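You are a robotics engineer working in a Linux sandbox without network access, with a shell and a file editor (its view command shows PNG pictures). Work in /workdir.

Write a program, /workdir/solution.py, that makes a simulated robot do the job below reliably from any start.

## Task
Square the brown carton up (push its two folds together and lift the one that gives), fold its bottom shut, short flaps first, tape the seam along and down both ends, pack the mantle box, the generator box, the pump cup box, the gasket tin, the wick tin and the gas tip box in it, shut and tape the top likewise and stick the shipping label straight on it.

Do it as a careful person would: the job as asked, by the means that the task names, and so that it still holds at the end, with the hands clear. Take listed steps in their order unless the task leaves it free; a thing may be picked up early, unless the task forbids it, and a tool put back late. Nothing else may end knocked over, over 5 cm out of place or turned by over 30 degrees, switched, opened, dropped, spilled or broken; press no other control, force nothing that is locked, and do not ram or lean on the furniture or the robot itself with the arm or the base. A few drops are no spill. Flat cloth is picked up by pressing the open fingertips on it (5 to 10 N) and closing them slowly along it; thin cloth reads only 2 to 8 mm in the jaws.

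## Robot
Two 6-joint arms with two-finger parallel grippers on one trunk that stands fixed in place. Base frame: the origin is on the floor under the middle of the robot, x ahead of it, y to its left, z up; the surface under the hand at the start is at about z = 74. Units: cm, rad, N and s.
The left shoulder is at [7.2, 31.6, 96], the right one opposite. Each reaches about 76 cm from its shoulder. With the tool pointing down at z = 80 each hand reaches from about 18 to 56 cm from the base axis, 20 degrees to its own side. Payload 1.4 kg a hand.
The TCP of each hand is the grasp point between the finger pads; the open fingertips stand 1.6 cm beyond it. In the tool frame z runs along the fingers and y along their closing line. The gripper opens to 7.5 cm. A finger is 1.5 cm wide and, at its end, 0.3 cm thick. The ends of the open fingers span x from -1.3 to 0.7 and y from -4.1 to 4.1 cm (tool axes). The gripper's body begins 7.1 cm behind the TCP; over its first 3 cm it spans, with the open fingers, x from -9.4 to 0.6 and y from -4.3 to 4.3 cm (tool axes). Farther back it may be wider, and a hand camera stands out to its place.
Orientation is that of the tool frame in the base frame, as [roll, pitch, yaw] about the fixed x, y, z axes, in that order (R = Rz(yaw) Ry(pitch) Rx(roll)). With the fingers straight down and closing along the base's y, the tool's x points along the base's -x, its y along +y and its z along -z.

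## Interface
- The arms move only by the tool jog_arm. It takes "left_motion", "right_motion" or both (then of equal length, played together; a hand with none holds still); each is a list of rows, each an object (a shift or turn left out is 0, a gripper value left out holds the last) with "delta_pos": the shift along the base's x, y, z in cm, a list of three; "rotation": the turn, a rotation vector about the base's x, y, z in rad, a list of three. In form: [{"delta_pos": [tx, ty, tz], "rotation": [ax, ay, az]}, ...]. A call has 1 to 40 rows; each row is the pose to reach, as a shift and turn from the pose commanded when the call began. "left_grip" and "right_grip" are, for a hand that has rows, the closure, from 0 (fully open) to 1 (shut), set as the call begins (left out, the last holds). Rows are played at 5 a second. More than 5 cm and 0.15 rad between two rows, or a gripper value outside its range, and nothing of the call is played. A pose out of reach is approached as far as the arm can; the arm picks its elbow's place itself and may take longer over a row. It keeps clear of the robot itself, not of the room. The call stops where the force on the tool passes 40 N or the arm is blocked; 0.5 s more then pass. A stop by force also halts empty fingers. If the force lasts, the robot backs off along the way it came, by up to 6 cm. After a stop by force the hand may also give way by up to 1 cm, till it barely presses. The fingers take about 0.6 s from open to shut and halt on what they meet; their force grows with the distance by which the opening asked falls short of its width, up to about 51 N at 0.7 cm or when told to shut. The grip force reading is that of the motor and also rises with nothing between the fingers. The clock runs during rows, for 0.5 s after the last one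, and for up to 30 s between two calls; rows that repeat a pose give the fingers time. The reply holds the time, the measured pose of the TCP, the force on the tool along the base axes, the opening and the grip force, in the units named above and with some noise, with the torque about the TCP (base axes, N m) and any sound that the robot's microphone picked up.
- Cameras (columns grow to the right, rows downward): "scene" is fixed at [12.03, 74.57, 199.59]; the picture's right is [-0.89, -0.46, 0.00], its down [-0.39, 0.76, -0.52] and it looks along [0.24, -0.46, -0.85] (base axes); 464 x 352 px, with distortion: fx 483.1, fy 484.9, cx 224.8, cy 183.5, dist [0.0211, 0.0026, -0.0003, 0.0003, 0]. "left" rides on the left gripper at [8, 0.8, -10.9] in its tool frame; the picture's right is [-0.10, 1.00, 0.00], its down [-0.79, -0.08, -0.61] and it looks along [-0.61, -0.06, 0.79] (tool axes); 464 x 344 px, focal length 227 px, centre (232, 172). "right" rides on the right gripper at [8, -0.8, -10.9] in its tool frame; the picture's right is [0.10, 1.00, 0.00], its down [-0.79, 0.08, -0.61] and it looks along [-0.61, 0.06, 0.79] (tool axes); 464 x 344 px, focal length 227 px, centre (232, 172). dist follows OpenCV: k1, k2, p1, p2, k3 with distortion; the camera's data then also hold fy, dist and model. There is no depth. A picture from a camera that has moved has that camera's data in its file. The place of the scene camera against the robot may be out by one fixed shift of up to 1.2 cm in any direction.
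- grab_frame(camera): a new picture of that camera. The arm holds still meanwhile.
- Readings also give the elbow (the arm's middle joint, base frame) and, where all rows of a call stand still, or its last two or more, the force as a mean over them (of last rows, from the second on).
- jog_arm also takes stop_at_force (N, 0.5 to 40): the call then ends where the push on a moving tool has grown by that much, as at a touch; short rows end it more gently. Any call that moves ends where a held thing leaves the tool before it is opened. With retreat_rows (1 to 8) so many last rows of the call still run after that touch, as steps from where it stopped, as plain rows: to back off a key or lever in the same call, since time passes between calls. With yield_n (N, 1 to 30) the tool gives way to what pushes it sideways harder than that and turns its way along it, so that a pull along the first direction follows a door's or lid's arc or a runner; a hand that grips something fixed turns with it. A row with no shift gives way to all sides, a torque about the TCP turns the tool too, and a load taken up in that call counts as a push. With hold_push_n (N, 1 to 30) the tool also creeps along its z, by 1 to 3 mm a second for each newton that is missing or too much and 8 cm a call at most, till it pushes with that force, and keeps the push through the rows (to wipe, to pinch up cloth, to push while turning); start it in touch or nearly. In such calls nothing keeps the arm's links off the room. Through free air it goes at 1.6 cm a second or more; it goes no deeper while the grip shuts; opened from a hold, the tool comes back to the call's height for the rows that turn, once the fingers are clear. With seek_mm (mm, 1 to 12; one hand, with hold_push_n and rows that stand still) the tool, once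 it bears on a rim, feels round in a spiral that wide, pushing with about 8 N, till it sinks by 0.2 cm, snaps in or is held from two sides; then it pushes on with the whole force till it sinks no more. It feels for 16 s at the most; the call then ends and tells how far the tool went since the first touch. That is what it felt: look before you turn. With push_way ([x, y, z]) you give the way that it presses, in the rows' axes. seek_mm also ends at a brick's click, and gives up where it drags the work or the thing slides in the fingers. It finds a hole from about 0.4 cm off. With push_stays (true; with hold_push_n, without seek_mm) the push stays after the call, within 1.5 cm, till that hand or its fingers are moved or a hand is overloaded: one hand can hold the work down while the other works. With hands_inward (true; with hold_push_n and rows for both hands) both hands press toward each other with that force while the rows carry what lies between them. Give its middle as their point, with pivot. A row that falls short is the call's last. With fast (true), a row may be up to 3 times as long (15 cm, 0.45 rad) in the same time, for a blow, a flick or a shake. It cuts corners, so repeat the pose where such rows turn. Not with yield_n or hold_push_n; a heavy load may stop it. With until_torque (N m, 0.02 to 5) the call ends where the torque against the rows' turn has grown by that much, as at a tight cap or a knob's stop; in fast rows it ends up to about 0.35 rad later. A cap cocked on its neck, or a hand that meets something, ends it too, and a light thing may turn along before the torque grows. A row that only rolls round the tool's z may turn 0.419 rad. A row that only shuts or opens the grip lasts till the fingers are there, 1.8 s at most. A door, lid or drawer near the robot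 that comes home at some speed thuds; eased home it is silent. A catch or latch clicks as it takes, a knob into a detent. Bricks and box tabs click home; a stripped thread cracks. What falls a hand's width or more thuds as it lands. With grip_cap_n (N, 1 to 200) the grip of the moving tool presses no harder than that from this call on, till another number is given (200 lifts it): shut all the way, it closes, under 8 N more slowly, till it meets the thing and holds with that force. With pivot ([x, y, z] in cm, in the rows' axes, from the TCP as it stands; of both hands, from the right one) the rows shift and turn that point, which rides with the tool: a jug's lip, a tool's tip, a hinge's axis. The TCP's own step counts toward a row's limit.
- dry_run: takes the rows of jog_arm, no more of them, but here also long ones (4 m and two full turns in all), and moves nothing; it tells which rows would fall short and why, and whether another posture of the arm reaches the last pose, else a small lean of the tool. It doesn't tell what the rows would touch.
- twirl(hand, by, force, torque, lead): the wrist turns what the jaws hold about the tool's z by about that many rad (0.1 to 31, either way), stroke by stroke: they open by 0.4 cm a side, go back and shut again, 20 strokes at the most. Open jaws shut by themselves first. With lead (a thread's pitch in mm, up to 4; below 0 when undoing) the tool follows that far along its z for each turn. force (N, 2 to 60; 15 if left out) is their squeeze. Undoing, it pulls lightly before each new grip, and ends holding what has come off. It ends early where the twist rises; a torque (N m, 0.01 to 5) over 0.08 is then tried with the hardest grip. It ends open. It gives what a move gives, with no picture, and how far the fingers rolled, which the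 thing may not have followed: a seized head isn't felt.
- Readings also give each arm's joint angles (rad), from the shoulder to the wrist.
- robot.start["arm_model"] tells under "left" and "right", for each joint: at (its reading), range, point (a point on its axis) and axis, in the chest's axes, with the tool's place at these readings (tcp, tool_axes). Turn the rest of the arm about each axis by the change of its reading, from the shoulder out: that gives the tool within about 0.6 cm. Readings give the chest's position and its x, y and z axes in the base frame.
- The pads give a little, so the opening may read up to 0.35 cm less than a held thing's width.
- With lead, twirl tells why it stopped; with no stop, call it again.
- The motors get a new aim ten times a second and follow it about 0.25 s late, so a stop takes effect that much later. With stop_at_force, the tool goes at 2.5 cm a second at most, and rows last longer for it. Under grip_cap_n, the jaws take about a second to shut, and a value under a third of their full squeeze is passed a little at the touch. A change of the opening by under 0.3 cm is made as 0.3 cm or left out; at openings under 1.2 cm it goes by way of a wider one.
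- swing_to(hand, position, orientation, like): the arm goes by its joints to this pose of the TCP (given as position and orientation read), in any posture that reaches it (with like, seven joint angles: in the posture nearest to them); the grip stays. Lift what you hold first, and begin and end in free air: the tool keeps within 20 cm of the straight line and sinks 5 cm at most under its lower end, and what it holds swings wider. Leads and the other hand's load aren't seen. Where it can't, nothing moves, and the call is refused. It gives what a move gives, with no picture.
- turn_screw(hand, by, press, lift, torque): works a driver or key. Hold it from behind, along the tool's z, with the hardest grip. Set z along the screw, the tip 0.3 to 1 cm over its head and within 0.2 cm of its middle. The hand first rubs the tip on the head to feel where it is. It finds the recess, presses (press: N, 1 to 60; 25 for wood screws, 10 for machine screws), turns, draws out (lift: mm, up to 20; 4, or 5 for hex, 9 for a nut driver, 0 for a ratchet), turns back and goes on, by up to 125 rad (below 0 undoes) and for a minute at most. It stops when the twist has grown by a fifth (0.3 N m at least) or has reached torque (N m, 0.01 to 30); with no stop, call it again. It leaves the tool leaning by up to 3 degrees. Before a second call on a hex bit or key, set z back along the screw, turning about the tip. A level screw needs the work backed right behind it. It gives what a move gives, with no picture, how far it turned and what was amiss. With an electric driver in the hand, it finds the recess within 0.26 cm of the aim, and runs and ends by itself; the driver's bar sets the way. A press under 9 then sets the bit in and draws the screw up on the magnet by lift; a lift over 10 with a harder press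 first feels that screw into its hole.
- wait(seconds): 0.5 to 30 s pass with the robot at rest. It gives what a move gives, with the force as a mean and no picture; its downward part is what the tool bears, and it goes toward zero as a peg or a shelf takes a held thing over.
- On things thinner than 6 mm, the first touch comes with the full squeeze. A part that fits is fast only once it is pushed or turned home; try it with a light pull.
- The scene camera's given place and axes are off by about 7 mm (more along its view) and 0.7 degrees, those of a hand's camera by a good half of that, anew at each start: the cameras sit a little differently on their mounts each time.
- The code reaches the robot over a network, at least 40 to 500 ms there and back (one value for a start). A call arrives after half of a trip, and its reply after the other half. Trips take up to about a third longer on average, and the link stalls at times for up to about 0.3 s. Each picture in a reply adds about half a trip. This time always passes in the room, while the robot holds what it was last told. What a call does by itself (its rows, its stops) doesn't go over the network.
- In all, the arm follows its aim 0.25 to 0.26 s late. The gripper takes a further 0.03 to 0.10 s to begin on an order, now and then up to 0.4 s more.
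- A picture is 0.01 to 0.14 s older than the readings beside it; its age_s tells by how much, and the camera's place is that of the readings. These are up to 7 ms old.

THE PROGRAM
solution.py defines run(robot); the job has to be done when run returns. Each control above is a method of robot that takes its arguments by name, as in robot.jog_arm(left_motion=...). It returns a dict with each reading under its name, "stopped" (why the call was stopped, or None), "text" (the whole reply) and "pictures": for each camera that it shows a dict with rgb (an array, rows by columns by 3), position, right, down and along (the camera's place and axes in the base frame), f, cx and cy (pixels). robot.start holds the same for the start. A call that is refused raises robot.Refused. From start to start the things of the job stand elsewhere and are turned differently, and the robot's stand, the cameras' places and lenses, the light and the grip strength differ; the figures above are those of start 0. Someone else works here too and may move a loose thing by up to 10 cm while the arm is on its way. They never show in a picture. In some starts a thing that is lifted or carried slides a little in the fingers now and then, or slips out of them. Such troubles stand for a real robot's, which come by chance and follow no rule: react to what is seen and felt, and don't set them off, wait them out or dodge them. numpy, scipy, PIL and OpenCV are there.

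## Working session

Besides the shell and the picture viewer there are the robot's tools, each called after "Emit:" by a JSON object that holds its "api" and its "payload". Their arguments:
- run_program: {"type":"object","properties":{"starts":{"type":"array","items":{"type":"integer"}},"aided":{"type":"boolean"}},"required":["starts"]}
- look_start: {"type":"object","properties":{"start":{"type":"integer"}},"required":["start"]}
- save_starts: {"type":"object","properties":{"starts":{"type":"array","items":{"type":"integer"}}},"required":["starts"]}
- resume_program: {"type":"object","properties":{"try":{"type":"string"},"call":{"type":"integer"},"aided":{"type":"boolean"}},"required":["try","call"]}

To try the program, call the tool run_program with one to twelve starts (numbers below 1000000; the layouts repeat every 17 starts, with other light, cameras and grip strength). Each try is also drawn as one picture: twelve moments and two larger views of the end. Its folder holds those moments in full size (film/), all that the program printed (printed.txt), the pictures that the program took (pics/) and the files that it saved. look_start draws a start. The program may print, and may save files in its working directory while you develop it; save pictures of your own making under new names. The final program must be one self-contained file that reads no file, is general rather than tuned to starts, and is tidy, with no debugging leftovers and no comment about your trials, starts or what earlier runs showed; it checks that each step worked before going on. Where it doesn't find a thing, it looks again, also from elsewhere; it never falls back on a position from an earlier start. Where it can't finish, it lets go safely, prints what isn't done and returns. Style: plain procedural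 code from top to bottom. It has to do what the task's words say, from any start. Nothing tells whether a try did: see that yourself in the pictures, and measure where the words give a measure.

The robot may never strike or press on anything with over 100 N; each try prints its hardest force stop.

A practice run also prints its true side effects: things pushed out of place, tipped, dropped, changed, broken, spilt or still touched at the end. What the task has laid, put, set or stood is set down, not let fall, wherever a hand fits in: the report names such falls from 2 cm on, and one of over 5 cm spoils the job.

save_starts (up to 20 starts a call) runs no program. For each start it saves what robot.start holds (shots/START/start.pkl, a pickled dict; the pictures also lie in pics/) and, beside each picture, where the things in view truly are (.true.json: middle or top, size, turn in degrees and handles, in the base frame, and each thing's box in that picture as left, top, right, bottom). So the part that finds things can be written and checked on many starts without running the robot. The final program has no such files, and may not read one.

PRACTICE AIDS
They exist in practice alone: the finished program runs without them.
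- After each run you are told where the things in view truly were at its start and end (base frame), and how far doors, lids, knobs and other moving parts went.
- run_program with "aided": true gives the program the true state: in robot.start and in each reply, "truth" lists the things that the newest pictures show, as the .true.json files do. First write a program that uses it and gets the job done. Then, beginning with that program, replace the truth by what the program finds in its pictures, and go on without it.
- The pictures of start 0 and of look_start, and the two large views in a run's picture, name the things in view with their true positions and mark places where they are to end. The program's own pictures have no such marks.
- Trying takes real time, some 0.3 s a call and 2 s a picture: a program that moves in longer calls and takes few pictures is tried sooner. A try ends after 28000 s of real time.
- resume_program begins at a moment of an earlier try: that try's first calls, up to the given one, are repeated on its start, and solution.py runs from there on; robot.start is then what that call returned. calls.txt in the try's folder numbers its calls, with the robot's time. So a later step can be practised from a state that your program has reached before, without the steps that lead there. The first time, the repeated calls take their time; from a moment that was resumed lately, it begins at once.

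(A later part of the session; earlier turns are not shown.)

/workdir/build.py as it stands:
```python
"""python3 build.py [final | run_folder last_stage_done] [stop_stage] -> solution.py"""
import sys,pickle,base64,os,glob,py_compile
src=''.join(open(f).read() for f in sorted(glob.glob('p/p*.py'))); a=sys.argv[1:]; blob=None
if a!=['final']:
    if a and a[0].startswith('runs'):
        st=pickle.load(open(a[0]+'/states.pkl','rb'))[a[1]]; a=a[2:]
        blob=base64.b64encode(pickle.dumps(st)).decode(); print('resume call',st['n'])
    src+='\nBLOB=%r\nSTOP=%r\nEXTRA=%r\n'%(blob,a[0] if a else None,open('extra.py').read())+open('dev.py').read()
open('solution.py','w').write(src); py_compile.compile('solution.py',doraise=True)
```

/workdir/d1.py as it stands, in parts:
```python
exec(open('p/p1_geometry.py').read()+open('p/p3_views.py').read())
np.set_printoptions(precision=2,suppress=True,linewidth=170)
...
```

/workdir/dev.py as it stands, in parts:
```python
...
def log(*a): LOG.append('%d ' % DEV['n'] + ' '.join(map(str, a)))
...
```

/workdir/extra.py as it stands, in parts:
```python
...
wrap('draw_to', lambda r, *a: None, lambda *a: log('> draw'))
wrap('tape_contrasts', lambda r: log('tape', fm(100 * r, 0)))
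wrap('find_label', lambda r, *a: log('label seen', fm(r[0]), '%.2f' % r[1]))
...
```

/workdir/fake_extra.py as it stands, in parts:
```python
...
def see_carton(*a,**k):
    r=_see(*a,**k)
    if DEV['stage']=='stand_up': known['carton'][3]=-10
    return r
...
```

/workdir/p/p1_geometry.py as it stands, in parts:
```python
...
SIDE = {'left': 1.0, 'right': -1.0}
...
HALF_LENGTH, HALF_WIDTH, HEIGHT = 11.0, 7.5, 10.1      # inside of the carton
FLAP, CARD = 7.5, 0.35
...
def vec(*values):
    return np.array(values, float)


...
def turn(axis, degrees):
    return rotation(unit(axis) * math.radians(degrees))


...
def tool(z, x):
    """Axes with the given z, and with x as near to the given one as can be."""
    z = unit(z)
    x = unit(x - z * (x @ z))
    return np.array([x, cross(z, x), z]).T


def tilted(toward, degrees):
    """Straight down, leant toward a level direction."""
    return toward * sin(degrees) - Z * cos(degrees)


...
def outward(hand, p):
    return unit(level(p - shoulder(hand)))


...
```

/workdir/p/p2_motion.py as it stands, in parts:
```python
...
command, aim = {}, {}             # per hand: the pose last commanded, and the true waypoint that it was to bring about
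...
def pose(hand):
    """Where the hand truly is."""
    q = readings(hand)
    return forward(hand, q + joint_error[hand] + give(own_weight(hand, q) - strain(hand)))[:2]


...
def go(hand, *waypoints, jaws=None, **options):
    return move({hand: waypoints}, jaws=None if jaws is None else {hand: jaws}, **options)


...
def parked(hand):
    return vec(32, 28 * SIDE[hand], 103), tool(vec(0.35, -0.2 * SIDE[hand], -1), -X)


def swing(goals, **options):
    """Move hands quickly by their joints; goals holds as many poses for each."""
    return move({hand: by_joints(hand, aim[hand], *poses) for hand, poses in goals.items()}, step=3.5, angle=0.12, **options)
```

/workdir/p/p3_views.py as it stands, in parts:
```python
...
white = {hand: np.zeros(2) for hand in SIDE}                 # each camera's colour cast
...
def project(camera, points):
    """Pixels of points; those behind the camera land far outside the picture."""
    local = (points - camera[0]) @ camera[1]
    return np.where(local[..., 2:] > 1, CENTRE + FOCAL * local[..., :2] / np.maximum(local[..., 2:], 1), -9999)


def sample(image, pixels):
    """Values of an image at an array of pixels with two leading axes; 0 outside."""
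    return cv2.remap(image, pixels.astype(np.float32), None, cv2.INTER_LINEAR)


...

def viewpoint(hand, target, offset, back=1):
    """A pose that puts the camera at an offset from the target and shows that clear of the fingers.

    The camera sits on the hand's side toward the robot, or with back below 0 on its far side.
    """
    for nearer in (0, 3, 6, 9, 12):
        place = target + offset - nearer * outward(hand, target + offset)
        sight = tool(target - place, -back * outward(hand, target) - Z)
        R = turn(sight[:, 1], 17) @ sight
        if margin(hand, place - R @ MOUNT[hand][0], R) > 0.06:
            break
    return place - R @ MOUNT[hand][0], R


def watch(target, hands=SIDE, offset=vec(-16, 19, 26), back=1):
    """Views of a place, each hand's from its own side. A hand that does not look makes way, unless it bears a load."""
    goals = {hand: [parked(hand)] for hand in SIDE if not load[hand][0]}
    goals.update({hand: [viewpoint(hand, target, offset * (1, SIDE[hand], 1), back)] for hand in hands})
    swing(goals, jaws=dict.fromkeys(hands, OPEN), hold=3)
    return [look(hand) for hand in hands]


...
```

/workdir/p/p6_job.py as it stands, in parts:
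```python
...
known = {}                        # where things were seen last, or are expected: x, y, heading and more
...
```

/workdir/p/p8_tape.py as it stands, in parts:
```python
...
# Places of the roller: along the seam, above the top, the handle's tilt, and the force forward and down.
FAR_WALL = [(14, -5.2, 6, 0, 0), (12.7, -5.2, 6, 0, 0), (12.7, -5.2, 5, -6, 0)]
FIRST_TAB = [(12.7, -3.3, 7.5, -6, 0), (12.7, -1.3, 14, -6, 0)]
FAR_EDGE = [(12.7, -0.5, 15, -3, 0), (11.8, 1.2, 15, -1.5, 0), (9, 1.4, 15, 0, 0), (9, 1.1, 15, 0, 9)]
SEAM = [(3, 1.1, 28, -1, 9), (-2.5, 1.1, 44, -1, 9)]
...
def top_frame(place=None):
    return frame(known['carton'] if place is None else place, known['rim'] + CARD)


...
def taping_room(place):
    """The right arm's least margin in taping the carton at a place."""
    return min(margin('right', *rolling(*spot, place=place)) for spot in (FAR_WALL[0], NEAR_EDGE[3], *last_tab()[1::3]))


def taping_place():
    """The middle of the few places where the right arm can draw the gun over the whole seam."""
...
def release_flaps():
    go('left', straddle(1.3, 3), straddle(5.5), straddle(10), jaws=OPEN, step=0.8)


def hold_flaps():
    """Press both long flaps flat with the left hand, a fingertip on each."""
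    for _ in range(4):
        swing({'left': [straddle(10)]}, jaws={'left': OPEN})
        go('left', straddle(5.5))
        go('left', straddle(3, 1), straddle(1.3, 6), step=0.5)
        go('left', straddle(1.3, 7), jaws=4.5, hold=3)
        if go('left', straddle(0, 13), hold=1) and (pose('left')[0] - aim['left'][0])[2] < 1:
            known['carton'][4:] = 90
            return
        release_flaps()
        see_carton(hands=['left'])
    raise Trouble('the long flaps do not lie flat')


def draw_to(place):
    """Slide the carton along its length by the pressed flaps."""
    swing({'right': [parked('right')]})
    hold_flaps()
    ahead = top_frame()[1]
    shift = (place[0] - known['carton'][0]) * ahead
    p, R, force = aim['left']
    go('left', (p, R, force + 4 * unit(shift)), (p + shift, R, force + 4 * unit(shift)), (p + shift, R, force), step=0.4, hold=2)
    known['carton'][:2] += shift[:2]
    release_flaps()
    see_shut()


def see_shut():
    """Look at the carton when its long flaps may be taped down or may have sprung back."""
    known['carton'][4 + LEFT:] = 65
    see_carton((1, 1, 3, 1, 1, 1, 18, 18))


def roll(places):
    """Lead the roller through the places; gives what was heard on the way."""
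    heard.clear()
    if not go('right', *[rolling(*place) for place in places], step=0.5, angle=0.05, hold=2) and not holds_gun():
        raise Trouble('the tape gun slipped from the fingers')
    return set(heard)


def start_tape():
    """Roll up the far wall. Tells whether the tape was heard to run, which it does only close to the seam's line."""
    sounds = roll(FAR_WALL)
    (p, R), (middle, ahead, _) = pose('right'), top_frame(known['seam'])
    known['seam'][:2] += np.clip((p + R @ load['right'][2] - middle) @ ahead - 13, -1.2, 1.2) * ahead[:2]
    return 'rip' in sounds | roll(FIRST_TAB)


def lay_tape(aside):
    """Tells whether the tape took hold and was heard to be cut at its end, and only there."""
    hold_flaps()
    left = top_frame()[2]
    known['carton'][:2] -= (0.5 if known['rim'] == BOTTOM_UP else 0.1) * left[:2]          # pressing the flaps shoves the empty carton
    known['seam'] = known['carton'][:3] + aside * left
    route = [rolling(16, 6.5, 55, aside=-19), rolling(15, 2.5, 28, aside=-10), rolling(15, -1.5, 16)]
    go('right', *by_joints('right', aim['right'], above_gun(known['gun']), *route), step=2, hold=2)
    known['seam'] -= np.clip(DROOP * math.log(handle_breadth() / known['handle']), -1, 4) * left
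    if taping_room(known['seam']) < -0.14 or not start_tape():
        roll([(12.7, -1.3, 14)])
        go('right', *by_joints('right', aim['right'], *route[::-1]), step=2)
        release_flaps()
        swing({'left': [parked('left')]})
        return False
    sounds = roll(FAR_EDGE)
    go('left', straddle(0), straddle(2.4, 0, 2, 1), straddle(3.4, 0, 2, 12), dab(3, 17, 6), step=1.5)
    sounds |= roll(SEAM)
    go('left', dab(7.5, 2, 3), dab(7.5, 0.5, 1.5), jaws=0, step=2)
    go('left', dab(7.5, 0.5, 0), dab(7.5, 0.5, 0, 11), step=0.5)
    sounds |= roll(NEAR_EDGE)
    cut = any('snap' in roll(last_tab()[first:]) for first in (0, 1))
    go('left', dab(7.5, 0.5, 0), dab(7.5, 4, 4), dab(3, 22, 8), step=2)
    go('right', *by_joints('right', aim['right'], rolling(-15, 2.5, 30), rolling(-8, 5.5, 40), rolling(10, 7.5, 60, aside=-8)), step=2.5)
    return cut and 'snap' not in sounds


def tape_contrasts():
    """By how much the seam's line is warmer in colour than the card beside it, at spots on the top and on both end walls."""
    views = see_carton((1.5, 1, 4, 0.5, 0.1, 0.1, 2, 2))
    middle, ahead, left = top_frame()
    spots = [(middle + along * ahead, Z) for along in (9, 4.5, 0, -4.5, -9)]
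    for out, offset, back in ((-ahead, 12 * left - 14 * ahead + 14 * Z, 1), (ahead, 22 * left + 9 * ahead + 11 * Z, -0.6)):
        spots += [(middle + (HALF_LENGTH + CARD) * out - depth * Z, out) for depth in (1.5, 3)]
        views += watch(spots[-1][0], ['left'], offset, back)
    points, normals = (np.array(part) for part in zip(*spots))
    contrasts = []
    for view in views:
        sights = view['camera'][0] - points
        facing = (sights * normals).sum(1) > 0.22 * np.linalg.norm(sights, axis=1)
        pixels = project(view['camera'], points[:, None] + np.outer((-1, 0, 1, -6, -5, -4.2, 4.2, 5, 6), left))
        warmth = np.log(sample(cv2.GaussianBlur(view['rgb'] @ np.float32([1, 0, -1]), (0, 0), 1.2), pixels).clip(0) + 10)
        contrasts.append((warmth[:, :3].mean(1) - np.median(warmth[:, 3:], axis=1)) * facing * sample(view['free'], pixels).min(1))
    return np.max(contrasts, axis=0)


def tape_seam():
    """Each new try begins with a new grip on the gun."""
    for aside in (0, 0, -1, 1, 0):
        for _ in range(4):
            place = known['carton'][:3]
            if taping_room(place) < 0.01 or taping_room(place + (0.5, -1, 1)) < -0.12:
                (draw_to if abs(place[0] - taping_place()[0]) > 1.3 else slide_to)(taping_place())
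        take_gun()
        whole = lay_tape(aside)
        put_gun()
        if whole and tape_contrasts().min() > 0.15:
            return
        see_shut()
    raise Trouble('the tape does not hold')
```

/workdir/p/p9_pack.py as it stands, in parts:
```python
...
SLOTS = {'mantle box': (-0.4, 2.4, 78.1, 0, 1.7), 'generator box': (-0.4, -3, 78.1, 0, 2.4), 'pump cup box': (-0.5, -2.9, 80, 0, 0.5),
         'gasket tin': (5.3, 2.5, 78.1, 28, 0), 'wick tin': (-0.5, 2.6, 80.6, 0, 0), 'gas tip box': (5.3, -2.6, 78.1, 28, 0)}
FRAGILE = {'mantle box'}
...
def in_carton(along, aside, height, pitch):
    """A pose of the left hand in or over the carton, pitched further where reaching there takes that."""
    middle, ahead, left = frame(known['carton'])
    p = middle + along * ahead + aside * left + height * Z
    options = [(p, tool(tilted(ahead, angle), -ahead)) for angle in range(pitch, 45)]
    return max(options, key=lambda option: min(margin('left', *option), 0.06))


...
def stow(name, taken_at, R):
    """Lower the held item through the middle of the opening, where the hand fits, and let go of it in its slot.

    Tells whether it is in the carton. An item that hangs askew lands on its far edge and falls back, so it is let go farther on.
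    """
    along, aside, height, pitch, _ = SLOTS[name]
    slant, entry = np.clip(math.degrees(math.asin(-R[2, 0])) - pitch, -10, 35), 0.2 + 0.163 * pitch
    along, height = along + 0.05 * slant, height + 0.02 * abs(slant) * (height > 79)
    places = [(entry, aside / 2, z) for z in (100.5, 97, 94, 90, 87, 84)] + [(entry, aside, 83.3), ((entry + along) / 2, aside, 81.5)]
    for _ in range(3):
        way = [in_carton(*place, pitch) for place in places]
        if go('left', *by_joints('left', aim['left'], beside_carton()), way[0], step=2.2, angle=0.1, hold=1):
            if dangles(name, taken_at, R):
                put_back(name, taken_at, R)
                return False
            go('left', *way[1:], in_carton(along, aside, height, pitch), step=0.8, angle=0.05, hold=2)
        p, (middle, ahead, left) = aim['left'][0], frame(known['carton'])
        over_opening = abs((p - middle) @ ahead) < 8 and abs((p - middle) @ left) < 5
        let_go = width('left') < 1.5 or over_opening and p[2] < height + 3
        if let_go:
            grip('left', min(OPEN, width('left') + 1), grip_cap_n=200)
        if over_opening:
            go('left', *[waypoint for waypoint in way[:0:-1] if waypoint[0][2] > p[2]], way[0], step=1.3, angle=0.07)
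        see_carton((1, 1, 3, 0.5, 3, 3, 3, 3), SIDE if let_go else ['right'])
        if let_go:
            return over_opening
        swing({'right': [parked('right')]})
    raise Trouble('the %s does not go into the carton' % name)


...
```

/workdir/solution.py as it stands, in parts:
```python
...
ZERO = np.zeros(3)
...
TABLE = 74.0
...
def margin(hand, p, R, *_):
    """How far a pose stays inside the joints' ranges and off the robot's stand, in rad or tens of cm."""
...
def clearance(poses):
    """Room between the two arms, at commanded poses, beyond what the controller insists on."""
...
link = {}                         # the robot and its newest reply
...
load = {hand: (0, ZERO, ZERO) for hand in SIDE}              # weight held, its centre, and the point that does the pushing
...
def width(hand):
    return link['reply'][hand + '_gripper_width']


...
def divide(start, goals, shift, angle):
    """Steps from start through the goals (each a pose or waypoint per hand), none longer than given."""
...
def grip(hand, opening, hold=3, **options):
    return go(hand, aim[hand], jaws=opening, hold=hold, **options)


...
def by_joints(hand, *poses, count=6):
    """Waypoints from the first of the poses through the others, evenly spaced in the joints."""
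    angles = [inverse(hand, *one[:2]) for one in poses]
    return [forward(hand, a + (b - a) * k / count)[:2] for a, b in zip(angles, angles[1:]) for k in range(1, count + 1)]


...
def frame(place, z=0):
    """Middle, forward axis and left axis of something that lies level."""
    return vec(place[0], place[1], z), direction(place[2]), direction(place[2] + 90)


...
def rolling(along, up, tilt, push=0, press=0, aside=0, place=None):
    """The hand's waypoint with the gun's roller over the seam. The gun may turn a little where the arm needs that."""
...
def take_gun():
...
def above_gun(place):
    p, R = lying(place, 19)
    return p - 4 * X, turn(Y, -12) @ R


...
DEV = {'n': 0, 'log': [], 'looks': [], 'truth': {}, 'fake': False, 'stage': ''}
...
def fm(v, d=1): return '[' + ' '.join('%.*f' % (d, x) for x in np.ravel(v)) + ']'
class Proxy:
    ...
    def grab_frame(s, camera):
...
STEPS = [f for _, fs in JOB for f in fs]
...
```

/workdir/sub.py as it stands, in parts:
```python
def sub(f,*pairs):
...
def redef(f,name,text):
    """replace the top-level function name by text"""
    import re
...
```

View /workdir/t0.png

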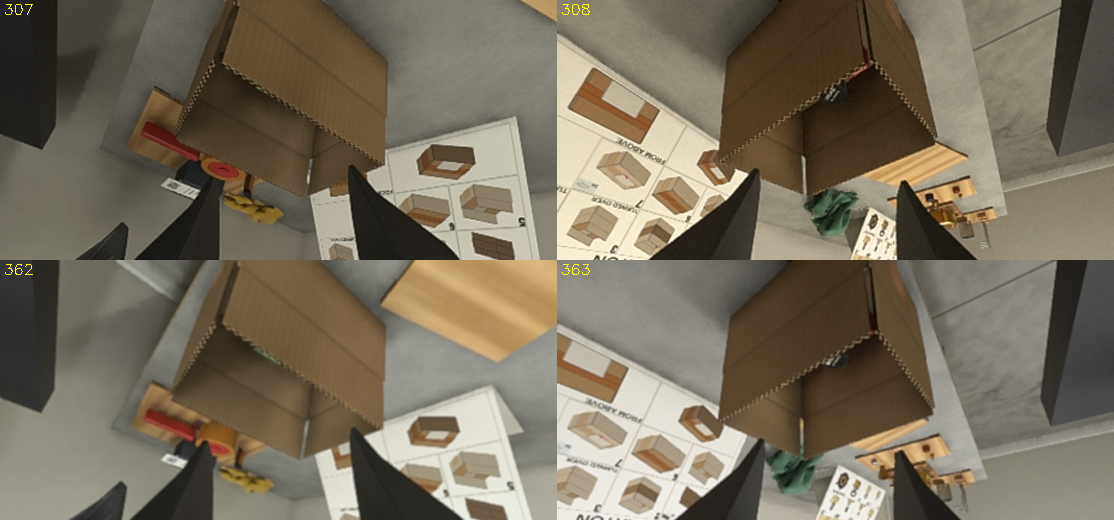

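```bash
cd /workdir; python3 - <<'E'
from sub import *
f='p/p8_tape.py'
sub(f,
"""FAR_WALL = [(14, -5.2, 6, 0, 0), (12.7, -5.2, 6, 0, 0), (12.7, -5.2, 5, -6, 0)]
FIRST_TAB = [(12.7, -3.3, 7.5, -6, 0), (12.7, -1.3, 14, -6, 0)]
FAR_EDGE = [(12.7, -0.5,""","""FAR_WALL = [(14, -5.2, 6, 0, 0), (12.7, -5.2, 6, 0, 0), (12.7, -5.2, 5, -6, 0)]
FAR_EDGE = [(12.7, -1.3, 14, -6, 0), (12.7, -0.5,""",
"return 'rip' in sounds | roll(FIRST_TAB)","return 'rip' in sounds | roll([(12.7, -3.3, 7.5, -6, 0)])",
"        roll([(12.7, -1.3, 14)])\n","        roll([(13.7, -3.3, 7.5)])\n",
"""        for _ in range(4):
            place = known['carton'][:3]
            if taping_room(place) < 0.01 or taping_room(place + (0.5, -1, 1)) < -0.12:
                (draw_to if abs(place[0] - taping_place()[0]) > 1.3 else slide_to)(taping_place())
""","""        for shift in (draw_to, slide_to) * 2:
            place = known['carton'][:3]
            if taping_room(place) < 0.01 or taping_room(place + (0.5, -1, 1)) < -0.12:
                shift(taping_place())
""","tape_contrasts().min() > 0.15","tape_contrasts().min() > 0.25")
redef(f,'draw_to','''
def draw_to(place):
    """Slide the carton along its length by the pressed flaps, pulling harder till it follows."""
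    shift = place[0] - known['carton'][0]
    if abs(shift) < 1.3:
        return
    swing({'right': [parked('right')]})
    hold_flaps()
    (p, R, force), start, way = aim['left'], pose('left')[0], np.sign(shift) * top_frame()[1]
    for pull in (3, 5, 7, 9):
        go('left', (p + abs(shift) * way, R, force + pull * way), step=0.4, hold=2)
        moved = (pose('left')[0] - start) @ way
        if moved > abs(shift) - 0.5:
            break
    known['carton'][:2] += moved * way[:2]
    go('left', (p + moved * way, R, force))
    release_flaps()
    see_shut()
''')
redef(f,'tape_contrasts','''
def tape_contrasts():
    """By how much the seam's line is redder than the card beside it, at spots on the top and down the near wall."""
    views = see_carton((1.5, 1, 4, 0.5, 0.1, 0.1, 2, 2))
    middle, ahead, left = top_frame()
    spots = [(middle + along * ahead, Z) for along in (9, 4.5, 0, -4.5, -9)]
    spots += [(middle - (HALF_LENGTH + CARD) * ahead - depth * Z, -ahead) for depth in (1.5, 3)]
    points, normals = (np.array(part) for part in zip(*spots))
    contrasts = []
    for view in views + watch(points[-1], ['left'], 12 * left - 14 * ahead + 14 * Z):
        sights = view['camera'][0] - points
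        facing = (sights * normals).sum(1) > 0.22 * np.linalg.norm(sights, axis=1)
        pixels = project(view['camera'], points[:, None] + np.outer((-1, 0, 1, -6, -5, -4.2, 4.2, 5, 6), left))
        excess = view['rgb'] @ np.float32([math.exp(-white[view['hand']][0]), -1, 0])
        redness = np.log(sample(cv2.GaussianBlur(excess, (0, 0), 1.2), pixels).clip(0) + 6)
        contrasts.append((redness[:, :3].mean(1) - np.median(redness[:, 3:], axis=1)) * facing * sample(view['free'], pixels).min(1))
    return np.max(contrasts, axis=0)
''')
f='p/p3_views.py'
sub(f,'''def viewpoint(hand, target, offset, back=1):
    """A pose that puts the camera at an offset from the target and shows that clear of the fingers.

    The camera sits on the hand's side toward the robot, or with back below 0 on its far side.
    """''','''def viewpoint(hand, target, offset):
    """A pose that puts the camera at an offset from the target and shows that clear of the fingers."""''',
"-back * outward(hand, target) - Z","-outward(hand, target) - Z","offset=vec(-16, 19, 26), back=1):","offset=vec(-16, 19, 26)):","offset * (1, SIDE[hand], 1), back)]","offset * (1, SIDE[hand], 1))]")
f='p/p9_pack.py'
sub(f,"'gasket tin': (5.3, 2.5, 78.1, 28, 0)","'gasket tin': (4.7, 3.2, 77.8, 24, 0)","'gas tip box': (5.3, -2.6, 78.1, 28, 0)","'gas tip box': (4.1, -3.3, 77.8, 24, 0)",
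'''    """A pose of the left hand in or over the carton, pitched further where reaching there takes that."""''',
'''    """A pose of the left hand in or over the carton, pitched further where reaching there takes that.

    A pitched hand also leans sideways, which lets its fingers come nearer to the wall.
    """''',
"options = [(p, tool(tilted(ahead, angle), -ahead)) for angle in range(pitch, 45)]","options = [(p, turn(ahead, 0.08 * pitch * aside) @ tool(tilted(ahead, angle), -ahead)) for angle in range(pitch, 45)]",
"""    places = [(entry, aside / 2, z) for z in (100.5, 97, 94, 90, 87, 84)] + [(entry, aside, 83.3), ((entry + along) / 2, aside, 81.5)]
""","""    beyond = max(along, entry + 1.1) if pitch else along          # the far row comes down clear of the near one
    places = [(entry, aside / 2, z) for z in (100.5, 97, 94, 90, 87, 84)] + [(entry, aside, 83.3), ((entry + beyond) / 2, aside, 81.5)]
""",
"go('left', *way[1:], in_carton(along, aside, height, pitch), step=0.8","go('left', *way[1:], *[in_carton(end, aside, height, pitch) for end in (beyond, along)], step=0.8")
E
cp v/extra_base.py extra.py; python3 build.py; cat fk.sh; cat fake_extra.py | head -60
```

```text
#!/bin/bash
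st=$1; shift; L=(${@:-0 1 2 3 4 5 6 7 8 9 10 11 12 13 14 15 16}); n=$(( (${#L[@]}+1)/2 ))
export OMP_NUM_THREADS=1 OPENBLAS_NUM_THREADS=1; : > v/b.txt
python3 fake.py $st ${L[@]:0:$n} > v/a.txt 2>&1 & [ ${#L[@]} -gt 1 ] && python3 fake.py $st ${L[@]:$n} > v/b.txt 2>&1; wait; cat v/a.txt v/b.txt
def PEEK(*a): pass
_see=see_carton
def see_carton(*a,**k):
    r=_see(*a,**k)
    if DEV['stage']=='stand_up': known['carton'][3]=-10
    return r
def see_flap(side,expected): known['carton'][4+side]=expected; see_carton()

def _work(name):
    f=globals()[name]
    def w(side): globals()['WORK']=('far','near','left','right')[side]; f(side); globals()['WORK']=None
    globals()[name]=w
_work('fold_flap'); _work('crease_flap')
HELD.update(tape_seam=2.18)
def find_gun(*a): return known['gun'],.6
def find_label(*a): return known['label'],.6*(width('right')>1)

NOCOL=('stand_up','turn_over')
def best_fit(m,starts,*a,**k): return np.array(starts[len(starts)//2 if len(starts)>2 else 0],float),.6
_g=grasp
def grasp(n):
    r=_g(n); HELD['pack']=r[2]; p,R,_=r
    if GR and DEV.get('gn')!=n: DEV['gn']=n; GR.append('%s %.0f/%.0f'%(n[:4],np.degrees(np.arcsin(R[2,0]))*-1,np.degrees(np.arcsin(R[2,1]))))
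    return r
GR=['']
_r=roll
def roll(p): _r(p); return {'rip','snap'} if p[-1][0]<-15 else {'rip'}
_tc=tape_contrasts
def tape_contrasts():
    try: _tc()
    except KeyError: return np.ones(2)
def handle_breadth(): return 90
DG=set()
def dangles(n,*a): r=n in ('mantle box','generator box') and n not in DG; DG.add(n); return r
def start_tape(): roll(FAR_WALL); roll(FIRST_TAB); return True
_ff=fold_flaps
def fold_flaps():
    _ff(); known['carton'][0]+=1.1; TP.append(fm(taping_place(),0)+'%.2f'%taping_room(known['carton']))
STEPS[:]=[fold_flaps if f is _ff else f for f in STEPS]
TP=[]
```

```bash
cd /workdir; sed -i "s/roll(FAR_WALL); roll(FIRST_TAB); return True/roll(FAR_WALL); return True/" fake_extra.py; cp v/extra_base.py extra.py; cat >> extra.py <<'E'

def drop_somewhere(seed):
    rng = np.random.default_rng(seed)
    take_gun(); hold_flaps(); known['seam'] = known['carton'][:3]
    route = [rolling(16, 6.5, 55, aside=-19), rolling(15, 2.5, 28, aside=-10), rolling(15, -1.5, 16)]
    ways = by_joints('right', aim['right'], above_gun(known['gun']), *route)
    steps = [s['right'] for s in divide(aim, [{'right': (*w, ZERO)} for w in ways], 2, 0.08)]
    k = int(rng.uniform(0.05, 0.95) * len(steps))
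    go('right', *steps[:k], step=2.1, angle=0.09)
    go('right', *steps[k:k + 3], step=2.1, angle=0.09, jaws=2.9, hold=5)
    load['right'] = (0, ZERO, ZERO); grip('right', 5, hold=8)
    log('dropped at', k, len(steps), fm(pose('right')[0]), 'w%.1f' % width('right'))
    release_flaps()
    swing({h: [parked(h)] for h in SIDE})
def tape_seam():
    drop_somewhere(int(1000 * abs(known['gun'][0])))
    DEV['keep']()
    for target, hands in ((known['gun home'] - (12, 0, 0), ['right']), (vec(45, -22, 0), ['right']), (vec(63, -12, 0), SIDE), (vec(58, 8, 0), SIDE)):
        watch(frame(target, TABLE)[0], hands, vec(-12, 12, 36))
    link['robot'].grab_frame(camera='scene'); o = DEV['truth'].get('red tape gun')
    log('fallen', o and (o['centre'], o['handles'], o['yaw'], o['tilt']), 'home', fm(known['gun home']), 'carton', fm(known['carton'][:3]))
STEPS[7] = tape_seam
E
python3 build.py tape_seam; python3 - <<'E'
exec(open('/workdir/solution.py').read()); print([f.__name__ for f in STEPS])
for t,h in (((48,-30,74),'right'),((45,-22,74),'right'),((63,-12,74),'right'),((63,-12,74),'left'),((58,8,74),'right'),((58,8,74),'left')):
    p,R=viewpoint(h,vec(*t),vec(-12,12*SIDE[h],36)); print(t,h,fm(p),'%.2f'%margin(h,p,R))
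for t in ((63,-12,74),(58,8,74)): print(clearance({h:viewpoint(h,vec(*t),vec(-12,12*SIDE[h],36)) for h in SIDE}))
E
```

```text
['survey', 'lay_out', 'hook_flap', 'square_up', 'stand_up', 'true_up', 'fold_flaps', 'tape_seam', 'turn_over', 'pack', 'fold_flaps', 'tape_seam', 'take_label', 'stick_label', 'check_label']
(48, -30, 74) right [39.7 -35.6 101.0] 0.13
(45, -22, 74) right [40.5 -28.2 100.3] 0.06
(63, -12, 74) right [48.9 -19.9 102.6] 0.15
(63, -12, 74) left [49.4 -1.2 102.8] -1.08
(58, 8, 74) right [44.4 -2.7 102.8] 0.08
(58, 8, 74) left [46.3 15.8 102.1] 0.16
1.2244341902157205
0.9440087696305745
```

```bash
cd /workdir; sed -i "s/(vec(63, -12, 0), SIDE), (vec(58, 8, 0), SIDE))/(vec(63, -14, 0), ['right']), (vec(62, 2, 0), ['left']))/" extra.py; python3 build.py tape_seam; python3 - <<'E'
exec(open('/workdir/solution.py').read())
for t,h in (((63,-14,74),'right'),((62,2,74),'left')):
    p,R=viewpoint(h,vec(*t),vec(-12,12*SIDE[h],36)); print(t,h,fm(p),'%.2f'%margin(h,p,R))
E
```

```text
(63, -14, 74) right [49.0 -21.6 102.5] 0.15
(62, 2, 74) left [47.9 11.3 102.7] 0.11
```

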